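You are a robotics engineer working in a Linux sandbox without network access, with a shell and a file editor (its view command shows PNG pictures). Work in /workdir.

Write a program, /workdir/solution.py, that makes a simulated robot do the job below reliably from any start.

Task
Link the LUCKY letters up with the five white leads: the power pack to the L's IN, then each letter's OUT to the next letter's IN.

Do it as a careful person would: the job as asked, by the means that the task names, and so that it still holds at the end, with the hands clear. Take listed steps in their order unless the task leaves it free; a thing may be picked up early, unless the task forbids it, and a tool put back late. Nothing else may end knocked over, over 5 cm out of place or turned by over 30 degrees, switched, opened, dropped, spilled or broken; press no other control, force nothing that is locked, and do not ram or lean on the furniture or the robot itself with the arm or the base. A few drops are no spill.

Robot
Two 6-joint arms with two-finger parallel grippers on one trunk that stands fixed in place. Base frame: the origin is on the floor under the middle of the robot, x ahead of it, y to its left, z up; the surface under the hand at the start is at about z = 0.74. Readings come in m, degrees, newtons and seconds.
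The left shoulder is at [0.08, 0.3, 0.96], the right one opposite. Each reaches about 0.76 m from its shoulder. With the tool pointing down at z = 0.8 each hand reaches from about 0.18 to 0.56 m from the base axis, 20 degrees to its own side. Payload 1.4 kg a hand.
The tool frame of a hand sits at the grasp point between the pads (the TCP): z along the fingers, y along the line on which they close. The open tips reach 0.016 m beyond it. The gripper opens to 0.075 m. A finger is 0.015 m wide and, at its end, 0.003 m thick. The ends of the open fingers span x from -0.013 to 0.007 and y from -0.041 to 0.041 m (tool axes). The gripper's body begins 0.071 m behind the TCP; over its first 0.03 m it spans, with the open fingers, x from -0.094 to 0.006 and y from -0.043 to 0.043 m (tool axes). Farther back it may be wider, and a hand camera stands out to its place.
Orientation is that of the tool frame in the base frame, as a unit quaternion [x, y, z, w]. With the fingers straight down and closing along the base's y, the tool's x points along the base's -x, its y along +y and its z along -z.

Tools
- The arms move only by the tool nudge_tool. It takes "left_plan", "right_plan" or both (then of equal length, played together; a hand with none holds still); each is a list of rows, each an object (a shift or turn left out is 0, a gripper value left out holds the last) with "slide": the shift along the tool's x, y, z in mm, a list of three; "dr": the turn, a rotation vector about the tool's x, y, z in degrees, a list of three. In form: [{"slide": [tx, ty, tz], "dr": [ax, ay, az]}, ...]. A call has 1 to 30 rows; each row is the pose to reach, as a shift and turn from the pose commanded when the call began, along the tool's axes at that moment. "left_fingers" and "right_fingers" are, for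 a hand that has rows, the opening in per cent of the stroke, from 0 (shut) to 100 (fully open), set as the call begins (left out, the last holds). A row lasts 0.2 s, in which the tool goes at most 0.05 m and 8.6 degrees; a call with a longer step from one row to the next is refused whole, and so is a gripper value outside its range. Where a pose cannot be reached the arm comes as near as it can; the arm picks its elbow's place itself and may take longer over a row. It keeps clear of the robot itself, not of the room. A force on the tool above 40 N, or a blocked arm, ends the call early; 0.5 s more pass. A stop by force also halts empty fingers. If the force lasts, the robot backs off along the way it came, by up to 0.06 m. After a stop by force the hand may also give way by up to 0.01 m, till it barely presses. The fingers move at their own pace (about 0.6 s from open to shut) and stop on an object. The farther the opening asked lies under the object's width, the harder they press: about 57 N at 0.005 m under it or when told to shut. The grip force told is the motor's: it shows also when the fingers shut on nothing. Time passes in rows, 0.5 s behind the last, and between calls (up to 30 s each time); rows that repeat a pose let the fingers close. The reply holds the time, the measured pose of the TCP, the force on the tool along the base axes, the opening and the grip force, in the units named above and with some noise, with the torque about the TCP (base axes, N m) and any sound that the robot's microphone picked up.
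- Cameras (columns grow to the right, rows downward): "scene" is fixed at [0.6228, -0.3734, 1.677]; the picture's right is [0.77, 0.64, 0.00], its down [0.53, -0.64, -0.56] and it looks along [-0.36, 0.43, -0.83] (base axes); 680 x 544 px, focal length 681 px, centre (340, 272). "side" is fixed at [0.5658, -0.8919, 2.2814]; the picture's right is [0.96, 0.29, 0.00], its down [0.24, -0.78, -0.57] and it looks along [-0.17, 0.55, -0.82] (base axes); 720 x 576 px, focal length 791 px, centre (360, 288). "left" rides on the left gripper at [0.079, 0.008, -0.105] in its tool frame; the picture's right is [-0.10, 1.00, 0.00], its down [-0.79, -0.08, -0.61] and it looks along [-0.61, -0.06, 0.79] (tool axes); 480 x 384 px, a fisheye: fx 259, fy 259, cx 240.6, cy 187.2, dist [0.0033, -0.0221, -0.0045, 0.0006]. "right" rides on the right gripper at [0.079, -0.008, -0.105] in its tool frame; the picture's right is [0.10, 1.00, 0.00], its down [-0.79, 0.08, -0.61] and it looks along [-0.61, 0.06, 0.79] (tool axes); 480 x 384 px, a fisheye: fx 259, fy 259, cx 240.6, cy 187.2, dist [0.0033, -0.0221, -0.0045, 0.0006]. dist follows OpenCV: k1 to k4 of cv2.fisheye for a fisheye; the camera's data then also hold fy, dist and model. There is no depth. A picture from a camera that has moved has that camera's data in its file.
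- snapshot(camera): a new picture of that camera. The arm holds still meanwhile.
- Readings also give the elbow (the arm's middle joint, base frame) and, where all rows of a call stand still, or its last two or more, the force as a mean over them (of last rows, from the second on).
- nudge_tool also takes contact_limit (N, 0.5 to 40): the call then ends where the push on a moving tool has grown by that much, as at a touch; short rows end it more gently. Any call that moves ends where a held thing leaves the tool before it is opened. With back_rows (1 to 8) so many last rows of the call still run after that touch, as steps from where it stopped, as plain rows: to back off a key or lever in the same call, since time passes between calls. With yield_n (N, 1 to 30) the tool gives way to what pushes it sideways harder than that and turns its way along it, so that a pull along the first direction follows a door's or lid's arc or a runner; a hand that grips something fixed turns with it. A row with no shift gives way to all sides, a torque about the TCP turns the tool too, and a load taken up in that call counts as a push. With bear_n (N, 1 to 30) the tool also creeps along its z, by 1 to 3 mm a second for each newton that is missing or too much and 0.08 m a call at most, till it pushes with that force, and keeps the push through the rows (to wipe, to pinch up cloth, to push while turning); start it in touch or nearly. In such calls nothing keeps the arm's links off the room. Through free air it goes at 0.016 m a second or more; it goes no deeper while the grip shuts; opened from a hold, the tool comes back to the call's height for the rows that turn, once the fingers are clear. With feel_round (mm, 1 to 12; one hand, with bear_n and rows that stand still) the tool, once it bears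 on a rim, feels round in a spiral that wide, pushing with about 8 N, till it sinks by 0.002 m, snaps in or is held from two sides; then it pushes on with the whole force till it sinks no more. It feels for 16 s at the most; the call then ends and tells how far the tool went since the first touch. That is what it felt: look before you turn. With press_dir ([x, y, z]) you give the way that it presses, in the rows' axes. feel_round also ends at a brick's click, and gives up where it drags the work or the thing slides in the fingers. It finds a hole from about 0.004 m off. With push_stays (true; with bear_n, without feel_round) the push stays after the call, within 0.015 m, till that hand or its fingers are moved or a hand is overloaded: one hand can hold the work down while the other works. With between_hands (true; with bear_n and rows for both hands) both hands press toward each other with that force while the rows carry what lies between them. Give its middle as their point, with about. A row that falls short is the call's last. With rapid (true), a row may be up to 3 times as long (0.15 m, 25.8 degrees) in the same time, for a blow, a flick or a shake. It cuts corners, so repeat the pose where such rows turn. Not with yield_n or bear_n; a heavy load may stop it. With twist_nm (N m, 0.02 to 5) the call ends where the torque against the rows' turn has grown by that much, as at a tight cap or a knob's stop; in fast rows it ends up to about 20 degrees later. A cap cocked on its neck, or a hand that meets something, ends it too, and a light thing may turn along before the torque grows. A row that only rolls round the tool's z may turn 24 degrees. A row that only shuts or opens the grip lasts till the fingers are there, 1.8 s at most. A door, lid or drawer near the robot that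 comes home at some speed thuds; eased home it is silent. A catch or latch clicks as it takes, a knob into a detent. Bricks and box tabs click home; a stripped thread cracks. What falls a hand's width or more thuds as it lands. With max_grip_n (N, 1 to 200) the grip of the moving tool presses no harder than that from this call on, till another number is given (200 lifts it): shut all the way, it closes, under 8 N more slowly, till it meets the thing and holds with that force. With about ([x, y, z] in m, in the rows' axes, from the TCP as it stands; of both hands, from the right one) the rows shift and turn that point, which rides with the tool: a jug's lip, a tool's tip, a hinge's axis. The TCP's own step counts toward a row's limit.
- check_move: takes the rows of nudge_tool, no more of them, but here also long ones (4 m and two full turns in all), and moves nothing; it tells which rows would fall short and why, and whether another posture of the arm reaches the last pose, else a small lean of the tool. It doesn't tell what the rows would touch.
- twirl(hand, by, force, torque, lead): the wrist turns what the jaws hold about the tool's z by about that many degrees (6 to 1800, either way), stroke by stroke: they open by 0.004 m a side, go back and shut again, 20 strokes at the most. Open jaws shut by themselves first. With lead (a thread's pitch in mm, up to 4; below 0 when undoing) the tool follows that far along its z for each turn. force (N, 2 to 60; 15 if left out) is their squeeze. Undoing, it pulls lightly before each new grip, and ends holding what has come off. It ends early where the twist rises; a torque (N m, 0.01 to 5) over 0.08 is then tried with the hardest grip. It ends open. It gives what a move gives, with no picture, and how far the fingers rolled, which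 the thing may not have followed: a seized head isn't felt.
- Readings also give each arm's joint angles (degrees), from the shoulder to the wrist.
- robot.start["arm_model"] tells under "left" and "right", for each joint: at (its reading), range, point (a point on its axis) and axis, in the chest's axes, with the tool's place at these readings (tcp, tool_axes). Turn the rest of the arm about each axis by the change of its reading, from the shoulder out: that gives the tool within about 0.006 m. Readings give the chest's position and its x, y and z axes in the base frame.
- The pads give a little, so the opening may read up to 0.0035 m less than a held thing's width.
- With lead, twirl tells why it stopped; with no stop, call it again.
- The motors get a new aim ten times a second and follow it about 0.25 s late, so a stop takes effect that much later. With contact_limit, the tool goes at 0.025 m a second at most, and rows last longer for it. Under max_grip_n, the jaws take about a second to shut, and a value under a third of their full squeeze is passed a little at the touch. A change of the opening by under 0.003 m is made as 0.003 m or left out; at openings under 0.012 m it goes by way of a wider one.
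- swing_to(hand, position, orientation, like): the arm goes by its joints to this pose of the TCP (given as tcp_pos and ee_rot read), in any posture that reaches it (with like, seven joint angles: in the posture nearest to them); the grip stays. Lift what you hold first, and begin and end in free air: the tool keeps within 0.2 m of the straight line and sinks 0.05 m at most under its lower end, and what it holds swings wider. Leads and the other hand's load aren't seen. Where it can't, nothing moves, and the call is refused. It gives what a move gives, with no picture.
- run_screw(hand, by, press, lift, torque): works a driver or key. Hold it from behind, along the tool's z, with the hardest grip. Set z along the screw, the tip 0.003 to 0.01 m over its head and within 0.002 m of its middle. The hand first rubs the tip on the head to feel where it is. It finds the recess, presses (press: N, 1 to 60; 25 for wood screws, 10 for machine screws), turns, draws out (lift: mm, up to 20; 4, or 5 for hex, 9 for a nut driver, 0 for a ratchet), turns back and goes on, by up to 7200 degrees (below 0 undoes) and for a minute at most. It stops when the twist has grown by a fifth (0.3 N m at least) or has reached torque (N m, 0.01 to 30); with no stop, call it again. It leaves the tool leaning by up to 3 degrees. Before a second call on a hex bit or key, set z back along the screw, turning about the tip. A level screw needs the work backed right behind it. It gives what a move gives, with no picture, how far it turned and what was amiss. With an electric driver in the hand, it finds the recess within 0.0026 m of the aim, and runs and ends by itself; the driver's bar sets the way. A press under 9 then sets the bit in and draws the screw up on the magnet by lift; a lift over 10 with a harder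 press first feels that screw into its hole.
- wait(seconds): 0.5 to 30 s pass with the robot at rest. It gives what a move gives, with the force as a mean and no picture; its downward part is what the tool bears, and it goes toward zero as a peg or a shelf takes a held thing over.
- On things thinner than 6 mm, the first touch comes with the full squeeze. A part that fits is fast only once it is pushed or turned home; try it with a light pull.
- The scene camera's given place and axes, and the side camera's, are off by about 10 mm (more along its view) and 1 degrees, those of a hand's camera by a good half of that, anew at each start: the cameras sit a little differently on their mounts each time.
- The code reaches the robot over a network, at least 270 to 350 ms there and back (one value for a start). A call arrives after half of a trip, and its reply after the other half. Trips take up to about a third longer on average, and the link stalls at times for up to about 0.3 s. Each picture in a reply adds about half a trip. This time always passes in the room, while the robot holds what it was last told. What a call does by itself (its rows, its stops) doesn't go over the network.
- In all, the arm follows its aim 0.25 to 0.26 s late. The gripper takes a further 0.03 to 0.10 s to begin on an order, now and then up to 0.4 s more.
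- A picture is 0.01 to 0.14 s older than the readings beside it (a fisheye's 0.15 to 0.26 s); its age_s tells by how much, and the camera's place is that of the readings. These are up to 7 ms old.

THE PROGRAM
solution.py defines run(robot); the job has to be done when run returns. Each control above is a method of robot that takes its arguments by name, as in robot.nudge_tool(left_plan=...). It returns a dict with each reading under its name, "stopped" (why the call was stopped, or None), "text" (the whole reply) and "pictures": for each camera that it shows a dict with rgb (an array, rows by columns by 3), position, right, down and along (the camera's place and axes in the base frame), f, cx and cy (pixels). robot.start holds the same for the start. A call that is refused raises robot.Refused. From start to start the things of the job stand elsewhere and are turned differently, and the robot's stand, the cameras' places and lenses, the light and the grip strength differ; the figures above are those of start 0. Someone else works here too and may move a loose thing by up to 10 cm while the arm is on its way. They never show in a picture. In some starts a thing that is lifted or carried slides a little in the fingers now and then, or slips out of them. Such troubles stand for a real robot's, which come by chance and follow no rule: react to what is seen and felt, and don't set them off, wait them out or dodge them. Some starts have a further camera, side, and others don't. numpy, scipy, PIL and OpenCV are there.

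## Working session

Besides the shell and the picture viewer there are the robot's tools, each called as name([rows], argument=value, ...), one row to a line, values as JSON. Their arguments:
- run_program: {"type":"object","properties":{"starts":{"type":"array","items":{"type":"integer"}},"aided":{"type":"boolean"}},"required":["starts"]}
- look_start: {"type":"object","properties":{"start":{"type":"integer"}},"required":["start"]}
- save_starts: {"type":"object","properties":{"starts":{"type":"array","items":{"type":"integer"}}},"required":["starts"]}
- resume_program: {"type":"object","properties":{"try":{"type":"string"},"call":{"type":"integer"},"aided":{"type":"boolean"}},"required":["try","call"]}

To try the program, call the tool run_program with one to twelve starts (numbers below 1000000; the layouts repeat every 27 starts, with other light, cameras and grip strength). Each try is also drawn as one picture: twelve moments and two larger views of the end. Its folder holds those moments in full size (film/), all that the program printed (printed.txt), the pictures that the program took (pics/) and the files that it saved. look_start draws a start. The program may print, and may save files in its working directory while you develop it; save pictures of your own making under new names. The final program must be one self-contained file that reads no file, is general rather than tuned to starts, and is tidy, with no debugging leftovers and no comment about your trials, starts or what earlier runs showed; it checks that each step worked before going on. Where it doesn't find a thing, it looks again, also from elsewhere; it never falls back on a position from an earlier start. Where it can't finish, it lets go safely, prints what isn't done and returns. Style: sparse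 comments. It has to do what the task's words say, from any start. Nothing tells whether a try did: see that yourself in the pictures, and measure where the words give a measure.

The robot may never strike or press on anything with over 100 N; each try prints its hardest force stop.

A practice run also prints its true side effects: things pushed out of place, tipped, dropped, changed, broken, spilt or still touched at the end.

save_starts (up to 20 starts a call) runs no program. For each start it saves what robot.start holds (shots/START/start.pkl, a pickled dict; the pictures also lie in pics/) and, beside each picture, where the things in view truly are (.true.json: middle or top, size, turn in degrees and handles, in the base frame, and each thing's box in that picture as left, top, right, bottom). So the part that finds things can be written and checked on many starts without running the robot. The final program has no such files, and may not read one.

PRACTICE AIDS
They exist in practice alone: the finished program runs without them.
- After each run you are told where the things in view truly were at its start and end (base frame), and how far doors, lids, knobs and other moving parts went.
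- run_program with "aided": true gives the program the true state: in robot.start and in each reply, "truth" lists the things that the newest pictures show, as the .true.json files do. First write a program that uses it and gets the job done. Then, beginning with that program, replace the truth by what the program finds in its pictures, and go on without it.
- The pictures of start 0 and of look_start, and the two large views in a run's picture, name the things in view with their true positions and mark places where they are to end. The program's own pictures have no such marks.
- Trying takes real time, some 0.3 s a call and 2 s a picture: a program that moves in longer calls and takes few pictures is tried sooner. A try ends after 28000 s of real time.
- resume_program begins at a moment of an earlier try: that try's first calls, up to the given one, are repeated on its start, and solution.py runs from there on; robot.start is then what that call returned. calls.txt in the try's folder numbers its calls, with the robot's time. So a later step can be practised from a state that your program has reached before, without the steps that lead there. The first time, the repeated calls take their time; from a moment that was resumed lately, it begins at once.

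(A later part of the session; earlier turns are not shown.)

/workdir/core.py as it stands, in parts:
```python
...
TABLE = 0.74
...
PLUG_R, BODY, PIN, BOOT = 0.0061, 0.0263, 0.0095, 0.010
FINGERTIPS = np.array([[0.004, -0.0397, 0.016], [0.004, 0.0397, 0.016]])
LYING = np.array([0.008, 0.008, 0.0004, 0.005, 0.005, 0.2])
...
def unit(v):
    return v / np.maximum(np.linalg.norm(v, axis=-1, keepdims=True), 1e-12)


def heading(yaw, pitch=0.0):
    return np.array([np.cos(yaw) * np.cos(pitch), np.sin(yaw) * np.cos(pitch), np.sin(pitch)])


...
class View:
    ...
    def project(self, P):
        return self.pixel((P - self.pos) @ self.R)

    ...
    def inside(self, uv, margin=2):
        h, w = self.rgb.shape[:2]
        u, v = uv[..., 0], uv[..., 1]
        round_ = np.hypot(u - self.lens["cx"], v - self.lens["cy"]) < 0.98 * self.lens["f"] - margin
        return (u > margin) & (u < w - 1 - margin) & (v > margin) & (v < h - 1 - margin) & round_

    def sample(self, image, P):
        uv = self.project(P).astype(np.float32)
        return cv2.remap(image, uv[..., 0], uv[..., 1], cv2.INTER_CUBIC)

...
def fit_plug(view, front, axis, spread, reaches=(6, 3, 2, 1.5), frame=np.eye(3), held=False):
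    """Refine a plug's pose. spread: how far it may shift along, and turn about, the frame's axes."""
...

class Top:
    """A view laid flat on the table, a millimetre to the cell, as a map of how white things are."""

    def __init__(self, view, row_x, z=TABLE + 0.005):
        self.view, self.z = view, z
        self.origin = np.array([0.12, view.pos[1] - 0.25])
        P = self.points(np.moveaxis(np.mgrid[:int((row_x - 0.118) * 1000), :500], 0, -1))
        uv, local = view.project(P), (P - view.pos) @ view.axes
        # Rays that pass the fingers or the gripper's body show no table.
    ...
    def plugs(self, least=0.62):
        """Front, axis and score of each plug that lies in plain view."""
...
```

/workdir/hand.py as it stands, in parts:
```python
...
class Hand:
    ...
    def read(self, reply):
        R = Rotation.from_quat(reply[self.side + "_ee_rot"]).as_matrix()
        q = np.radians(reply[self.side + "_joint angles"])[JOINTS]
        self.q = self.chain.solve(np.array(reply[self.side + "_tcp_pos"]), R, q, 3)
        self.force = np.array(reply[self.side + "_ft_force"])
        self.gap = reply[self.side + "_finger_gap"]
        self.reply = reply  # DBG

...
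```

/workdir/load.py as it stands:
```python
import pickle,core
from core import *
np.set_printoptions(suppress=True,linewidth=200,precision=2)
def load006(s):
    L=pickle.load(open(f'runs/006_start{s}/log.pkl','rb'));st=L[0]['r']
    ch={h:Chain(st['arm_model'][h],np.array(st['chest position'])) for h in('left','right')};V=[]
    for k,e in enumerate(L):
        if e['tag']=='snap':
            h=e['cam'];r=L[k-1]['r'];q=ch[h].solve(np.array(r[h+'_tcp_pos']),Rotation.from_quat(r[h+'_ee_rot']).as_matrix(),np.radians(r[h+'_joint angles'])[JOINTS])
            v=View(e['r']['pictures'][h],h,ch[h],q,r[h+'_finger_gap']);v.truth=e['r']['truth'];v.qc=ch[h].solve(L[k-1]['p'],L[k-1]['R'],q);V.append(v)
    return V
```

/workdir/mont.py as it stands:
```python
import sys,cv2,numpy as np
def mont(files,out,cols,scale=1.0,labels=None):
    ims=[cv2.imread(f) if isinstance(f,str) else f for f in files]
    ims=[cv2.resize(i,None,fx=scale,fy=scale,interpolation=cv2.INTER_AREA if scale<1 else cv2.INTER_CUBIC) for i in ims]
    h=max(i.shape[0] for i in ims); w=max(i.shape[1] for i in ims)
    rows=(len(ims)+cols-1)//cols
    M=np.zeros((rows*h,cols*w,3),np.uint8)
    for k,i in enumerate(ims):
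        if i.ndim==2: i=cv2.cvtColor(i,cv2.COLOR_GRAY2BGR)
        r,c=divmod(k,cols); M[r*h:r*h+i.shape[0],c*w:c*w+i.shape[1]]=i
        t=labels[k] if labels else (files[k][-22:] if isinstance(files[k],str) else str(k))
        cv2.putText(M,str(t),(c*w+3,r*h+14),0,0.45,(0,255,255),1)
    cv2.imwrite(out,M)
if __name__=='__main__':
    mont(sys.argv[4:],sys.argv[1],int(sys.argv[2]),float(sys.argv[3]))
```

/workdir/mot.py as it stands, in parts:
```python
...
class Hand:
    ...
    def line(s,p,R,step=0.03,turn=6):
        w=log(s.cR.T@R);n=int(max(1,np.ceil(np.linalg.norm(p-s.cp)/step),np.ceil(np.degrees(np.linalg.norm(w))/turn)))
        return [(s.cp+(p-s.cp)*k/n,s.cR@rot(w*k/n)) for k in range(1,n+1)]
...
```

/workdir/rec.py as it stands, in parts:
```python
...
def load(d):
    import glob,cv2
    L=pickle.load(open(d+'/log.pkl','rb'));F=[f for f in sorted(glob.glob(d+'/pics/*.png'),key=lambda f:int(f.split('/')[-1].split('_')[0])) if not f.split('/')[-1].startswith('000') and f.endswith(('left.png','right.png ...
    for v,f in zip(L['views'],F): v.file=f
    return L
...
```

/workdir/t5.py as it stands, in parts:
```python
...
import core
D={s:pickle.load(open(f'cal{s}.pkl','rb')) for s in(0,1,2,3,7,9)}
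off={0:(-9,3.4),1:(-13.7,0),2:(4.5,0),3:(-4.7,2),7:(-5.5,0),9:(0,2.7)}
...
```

View /workdir/v/a.png

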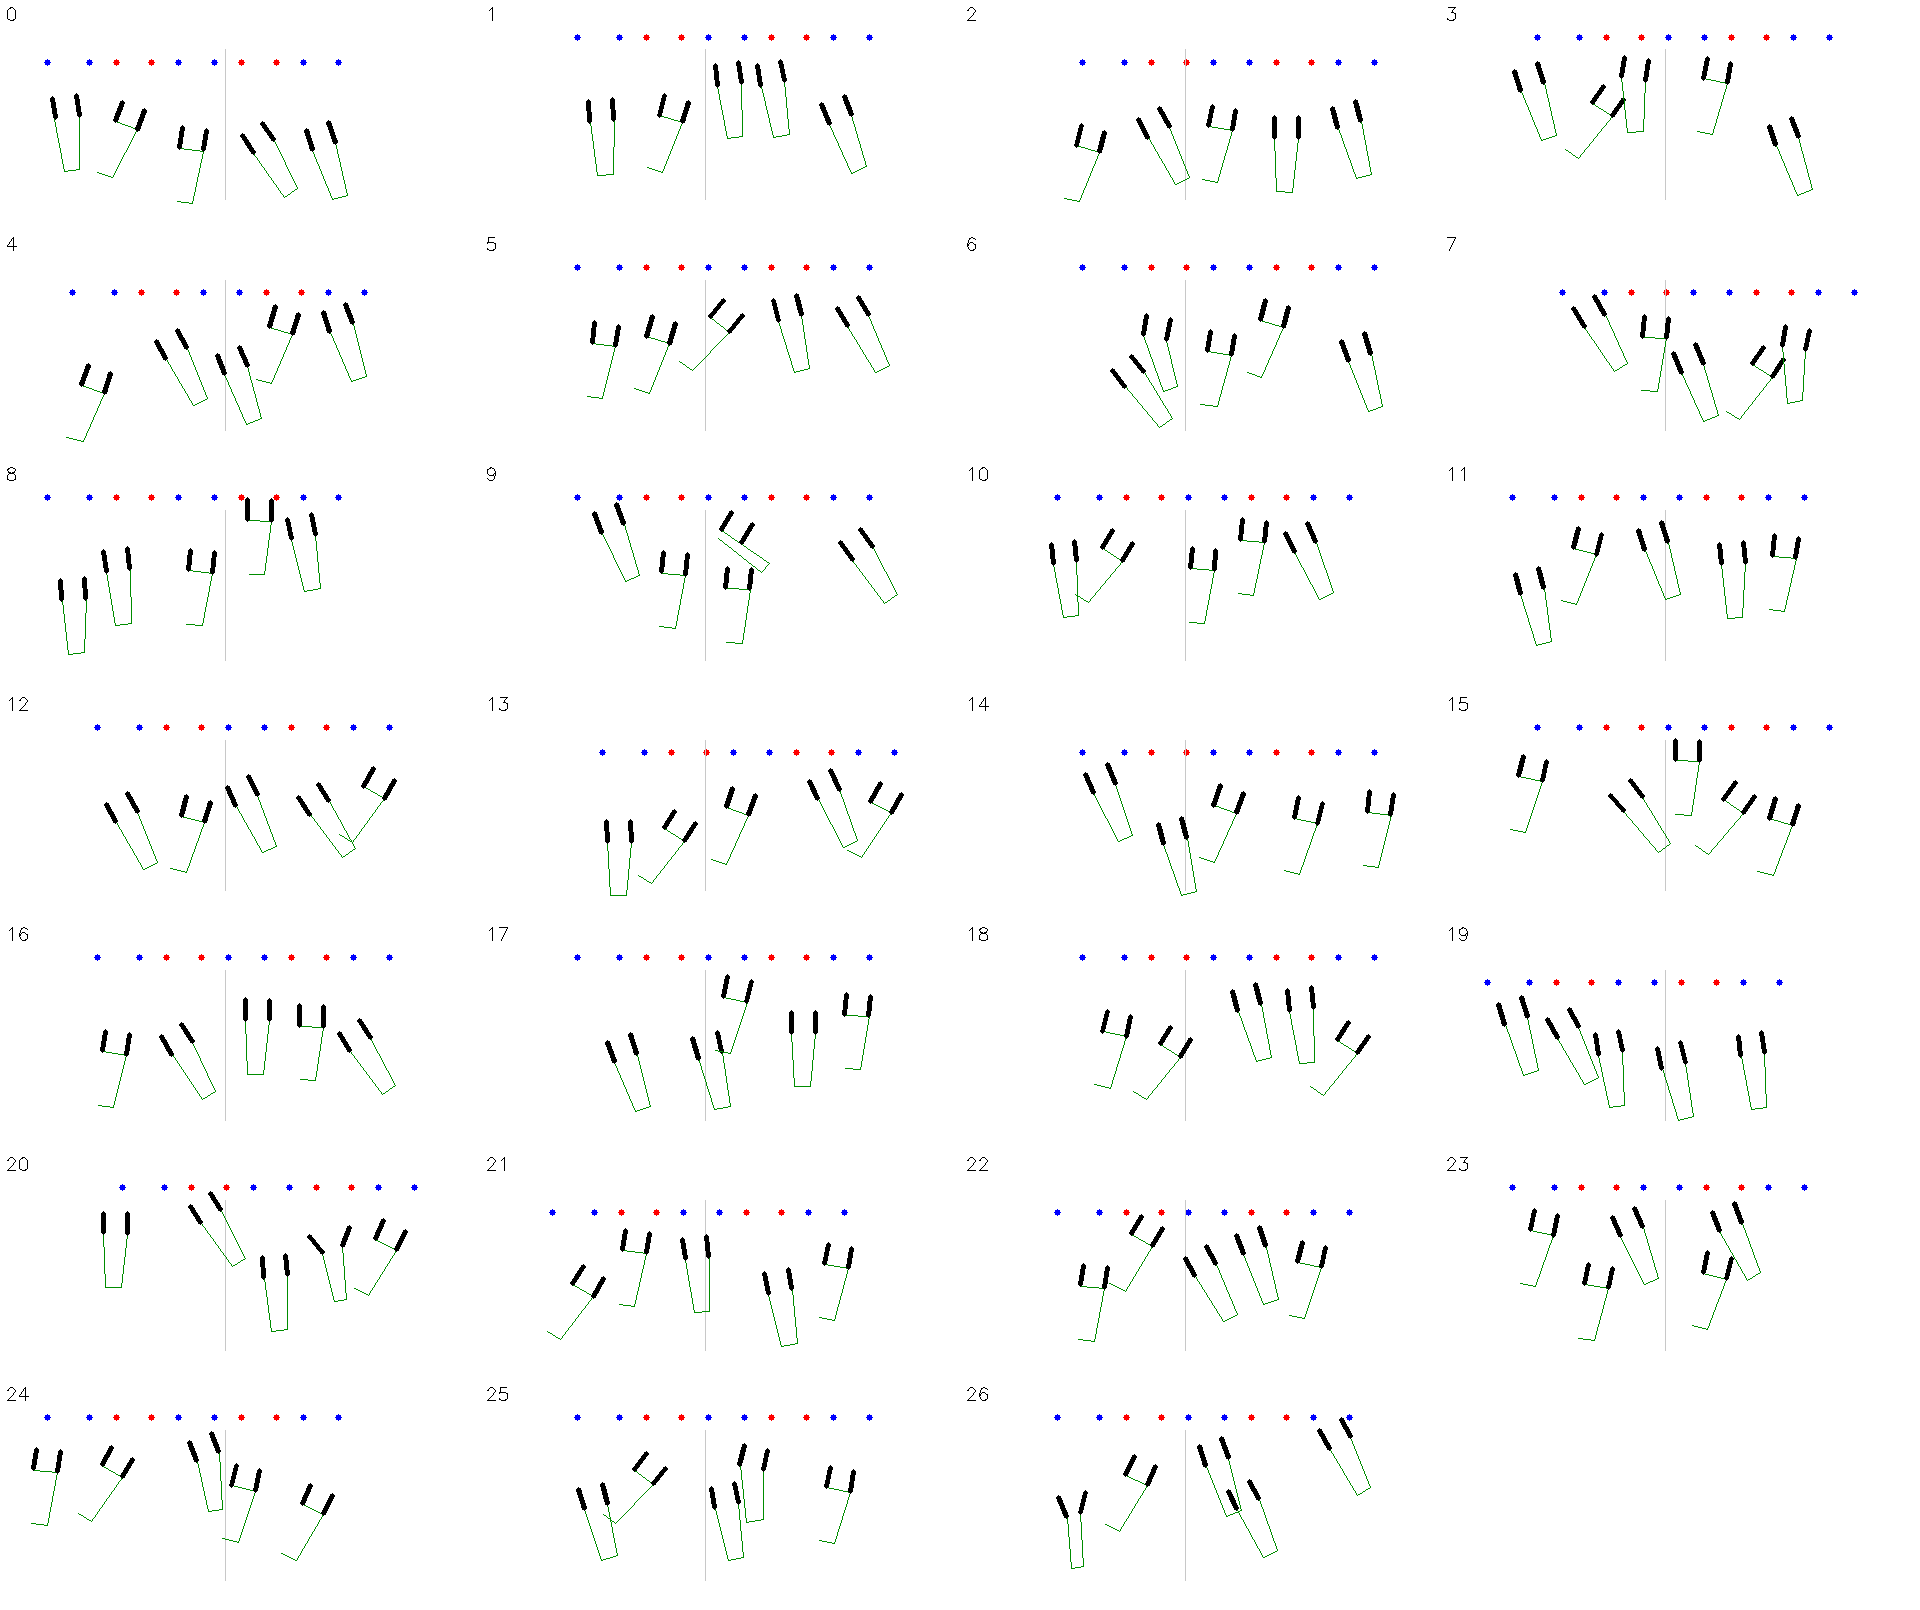

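```bash
cd /workdir && python3 - <<'E'
s=open('core.py').read()
s=s[:s.index("class Top:")]
s=s.replace("FINGERTIPS =","CORD = 0.215\nFINGERTIPS =")
s+='''class Plug:
    def __init__(self, front, axis, socket=None):
        self.front, self.axis, self.socket, self.mate = front, axis, socket, None

    @property
    def middle(self):
        return self.front - self.axis * BODY / 2

    @property
    def yaw(self):
        return np.arctan2(self.axis[1], self.axis[0])

    def refit(self, view, reaches=(6, 3, 2, 1.5), least=0.55):
        front, axis, quality = fit_plug(view, self.front, self.axis, LYING, reaches)
        if quality > least:
            self.front, self.axis = front, unit(axis * [1, 1, 0])
            self.front[2] = TABLE + PLUG_R
        return quality > least


class TableMap:
    """Views laid flat on the table, a millimetre to the cell, as a map of how white things are."""

    def __init__(self, views, row_x):
        ys = [v.pos[1] for v in views]
        self.views, self.origin = views, np.array([0.13, min(ys) - 0.26, TABLE + 0.005])
        shape = int((row_x - self.origin[0]) * 1000), int((np.ptp(ys) + 0.52) * 1000)
        P = self.points(np.moveaxis(np.indices(shape), 0, -1))
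        whites, steeps = zip(*(self.flatten(v, P) for v in views))
        self.source, self.seen = np.argmax(steeps, 0), np.max(steeps, 0) > 0
        self.white = np.take_along_axis(np.array(whites), self.source[None], 0)[0] * self.seen
        ridge = cv2.GaussianBlur(self.white, (0, 0), 1) - 0.6 * cv2.GaussianBlur(self.white, (0, 0), 4)
        self.gaps = np.where(self.seen, np.clip(1 - ridge / 0.5, 0, 1), 0.35)

    @staticmethod
    def flatten(view, P):
        steep, rgb = -unit(P - view.pos)[..., 2], view.sample(view.rgb, P).astype(np.float32)
        seen = view.shows(P) & (steep > 0.4)
        red, blue = rgb[..., 0], rgb[..., 2]
        wood = seen & (P[..., 0] > 0.26)
        ratio = np.median(blue[wood] / (red[wood] + 1)) if wood.any() else 0.6
        return np.clip((blue - 1.12 * ratio * red - 2) / (0.2 * red + 12), 0, 1).astype(np.float32), steep * seen

    def points(self, cells):
        return self.origin + np.concatenate([cells, np.zeros_like(cells[..., :1])], -1) / 1000

    def cells(self, P):
        return (P - self.origin)[..., :2] * 1000

    def value(self, layer, cells, outside=0.0):
        return ndi.map_coordinates(layer, np.moveaxis(cells, -1, 0), order=1, cval=outside)

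    def shadow(self, P):
        """Where a raised point falls on the map."""
        i, j = np.clip(self.cells(P).astype(int), 0, np.array(self.source.shape) - 1)
        eye = self.views[self.source[i, j]].pos
        return eye + (P - eye) * (eye[2] - self.origin[2]) / (eye[2] - P[2])

    def lying_plugs(self):
        yaws, grid = np.radians(np.arange(0, 360, 10)), np.mgrid[-32:33, -32:33] / 1000
        scores = []
        for yaw in yaws:
            s = grid[0] * np.cos(yaw) + grid[1] * np.sin(yaw) - BODY / 2
            d = np.abs(grid[1] * np.cos(yaw) - grid[0] * np.sin(yaw))
            r = np.where(s > -BODY, PLUG_R, np.where(s > -BODY - BOOT, 0.0033, 0.002))
            span = s > -BODY - BOOT - 0.005
            body = span & (s < 0) & (d < r - 0.0005)
            round_ = span & (s < 0.007) & (d < 0.0105) & ((s > 0.002) | (d > r + 0.0015))
            kernel = (body / body.sum() - round_ / round_.sum()).astype(np.float32)
            scores.append(cv2.filter2D(self.white, -1, kernel, borderType=cv2.BORDER_CONSTANT))
        best, turn = np.max(scores, 0), np.argmax(scores, 0)
        peaks = np.argwhere((best == ndi.maximum_filter(best, 13)) & (best > 0.52))
        found = []
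        for i, j in sorted(peaks, key=lambda c: -best[c[0], c[1]]):
            axis = heading(yaws[turn[i, j]])
            middle = np.r_[self.points(np.array([i, j]))[:2], TABLE + PLUG_R]
            if all(np.linalg.norm(middle - p.middle) > 0.011 for p in found):
                plug = Plug(middle + axis * BODY / 2, axis)
                plug.score = best[i, j]  # DBG
                if plug.refit(self.views[self.source[i, j]], (3, 2, 1.5), 0.5) or best[i, j] > 0.68:
                    found.append(plug)
        return found

    def tail(self, plug):
        """Cell and heading at which the cord leaves a plug."""
        a, b = (self.cells(self.shadow(plug.front - plug.axis * d)) for d in (BODY, BODY + BOOT))
        return b, np.arctan2(*(b - a)[::-1])

    def trace(self, plug, others):
        """Follow the cord by a beam search; the cost of the best way into each of the other plugs."""
        cell, angle = self.tail(plug)
        cells, angles, costs = cell[None], np.array([angle]), np.zeros(1)
        ends = [self.tail(p) for p in others]
        best, turns = np.full(len(others), np.inf), np.radians([0, -4, 4, -9, 9, -16, 16, -26, 26])
        for n in range(1, int((CORD + 0.04) / 0.003)):
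            angles = (angles[:, None] + turns).ravel()
            cells = np.repeat(cells, len(turns), 0) + 3 * np.stack([np.cos(angles), np.sin(angles)], -1)
            costs = (costs[:, None] + 3.5 * turns ** 2).ravel() + self.value(self.gaps, cells, 0.5)
            order = np.argsort(costs)
            keys = np.c_[cells / 2, angles % (2 * np.pi) / 0.2].astype(int)[order] @ [1 << 20, 1 << 8, 1]
            keep = order[np.sort(np.unique(keys, return_index=True)[1])[:900]]
            cells, angles, costs = cells[keep], angles[keep], costs[keep]
            for k, (end, way) in enumerate(ends):
                off = np.linalg.norm(cells - end, axis=1)
                fits = costs + (off / 3) ** 2 + 4 * (1 + np.cos(angles - way)) + ((n * 0.003 - CORD) / 0.012) ** 2
                if fits.min() < best[k]: self.length[id(plug), id(others[k])] = n * 3  # DBG
                best[k] = min(best[k], fits.min())
        return best

    def pair(self, plugs):
        self.length = {}  # DBG
        if len(plugs) < 2:
            return
        costs = np.array([self.trace(p, plugs) for p in plugs])
        costs = np.minimum(costs, costs.T) + np.diag(np.full(len(plugs), np.inf))
        self.costs = costs  # DBG
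        for i, j in zip(*np.unravel_index(np.argsort(costs, None), costs.shape)):
            if costs[i, j] < 24 and plugs[i].mate is None and plugs[j].mate is None:
                plugs[i].mate, plugs[j].mate = plugs[j], plugs[i]
'''
s=s.replace('''    def sample(self''','''    def shows(self, P):
        """Whether points are in the picture and not behind the gripper."""
        eye, rays = (self.pos - self.tcp) @ self.axes, (P - self.pos) @ self.axes
        y, z = np.moveaxis(eye[1:] + rays[..., 1:] * (eye[0] / np.maximum(-rays[..., :1], 1e-6)), -1, 0)
        out = np.abs(y) - self.gap / 2
        finger = (z < 0.021) & (out < 0.005 + 0.42 * (0.016 - z)) & (out > -0.004 - 0.4 * (0.016 - z))
        return self.inside(self.project(P), 3) & ~finger & (z > -0.05)

    def sample(self''')
open('core.py','w').write(s)
E
cat > t6.py <<'E'
from load import *
from mont import mont
import time
def draw(T,P):
    im=cv2.cvtColor((T.white*200+T.seen*40).astype(np.uint8),cv2.COLOR_GRAY2BGR)
    c=lambda p:tuple(np.round(T.cells(p)[::-1]).astype(int))
    for i,p in enumerate(P):
        cv2.arrowedLine(im,c(p.front-p.axis*BODY),c(p.front+p.axis*PIN),(0,0,255) if p.socket is None else (255,0,255),1);cv2.putText(im,'%.2f'%getattr(p,'score',0),c(p.front+p.axis*.02),0,.35,(0,255,0))
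        if p.mate is not None and P.index(p.mate)>i:
            cv2.line(im,c(p.middle),c(p.mate.middle),(255,200,0));cv2.putText(im,'%.0f/%.0f %d'%(T.costs[i,P.index(p.mate)],np.sort(T.costs[i])[1],T.length[id(p),id(p.mate)]),c(p.middle/2+p.mate.middle/2+[-.03,-.03,0]),0,.4,(0,255,255))
    return im
if __name__=='__main__':
  ims=[]
  for s in(0,1,2,3,7,9):
    S,V=pickle.load(open(f'cal{s}.pkl','rb'))
    t=time.time();T=TableMap(V[:5]+V[21:26],S.x[30]);t1=time.time();P=T.lying_plugs();t2=time.time();T.pair(P);print(t1-t,t2-t1,time.time()-t2)
    ims.append(draw(T,P))
  mont(ims,'v/a.png',2,.8)
E
python3 t6.py
```

```text
0.6235525608062744 0.6925320625305176 1.5249042510986328
0.6431136131286621 0.7128503322601318 1.3360188007354736
0.5441679954528809 0.7244102954864502 1.331007719039917
0.650829553604126 0.757868766784668 1.3393781185150146
0.447542667388916 0.6218254566192627 1.4864821434020996
0.5786998271942139 0.7117996215820312 1.3550333976745605
```

View /workdir/v/a.png

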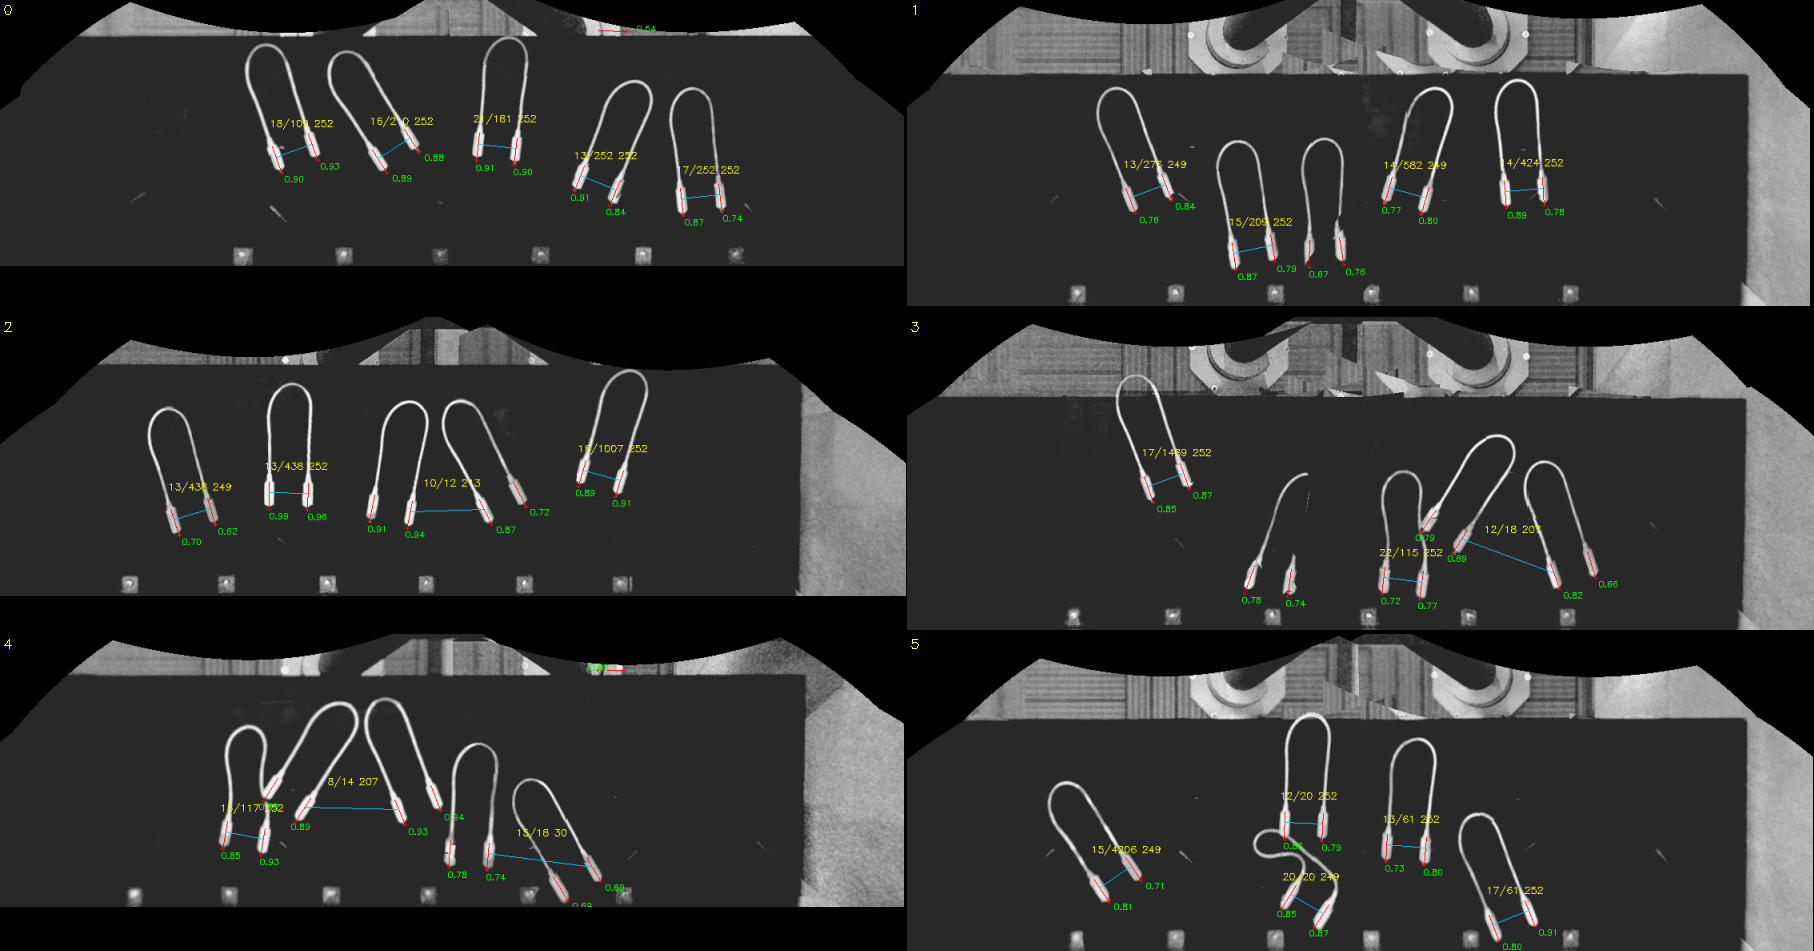

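```bash
cd /workdir && python3 - <<'E'
s=open('core.py').read()
s=s.replace("CORD = 0.215","CORD = 0.26")
s=s.replace("        peaks = np.argwhere((best == ndi.maximum_filter(best, 13)) & (best > 0.52))","        bare = ndi.uniform_filter(((self.white < 0.15) & self.seen).astype(np.float32), 45)\n        peaks = np.argwhere((best == ndi.maximum_filter(best, 13)) & (best > 0.52) & (bare > 0.33))")
open('core.py','w').write(s)
E
python3 t6.py
```

```text
0.6267719268798828 0.8514924049377441 1.65639066696167
0.6887354850769043 0.754218578338623 1.697723627090454
0.5555222034454346 0.6720561981201172 1.6949594020843506
0.6301290988922119 0.7625234127044678 1.669891357421875
0.5066349506378174 0.7194652557373047 1.830857515335083
0.5314657688140869 0.6855812072753906 1.67238450050354
```

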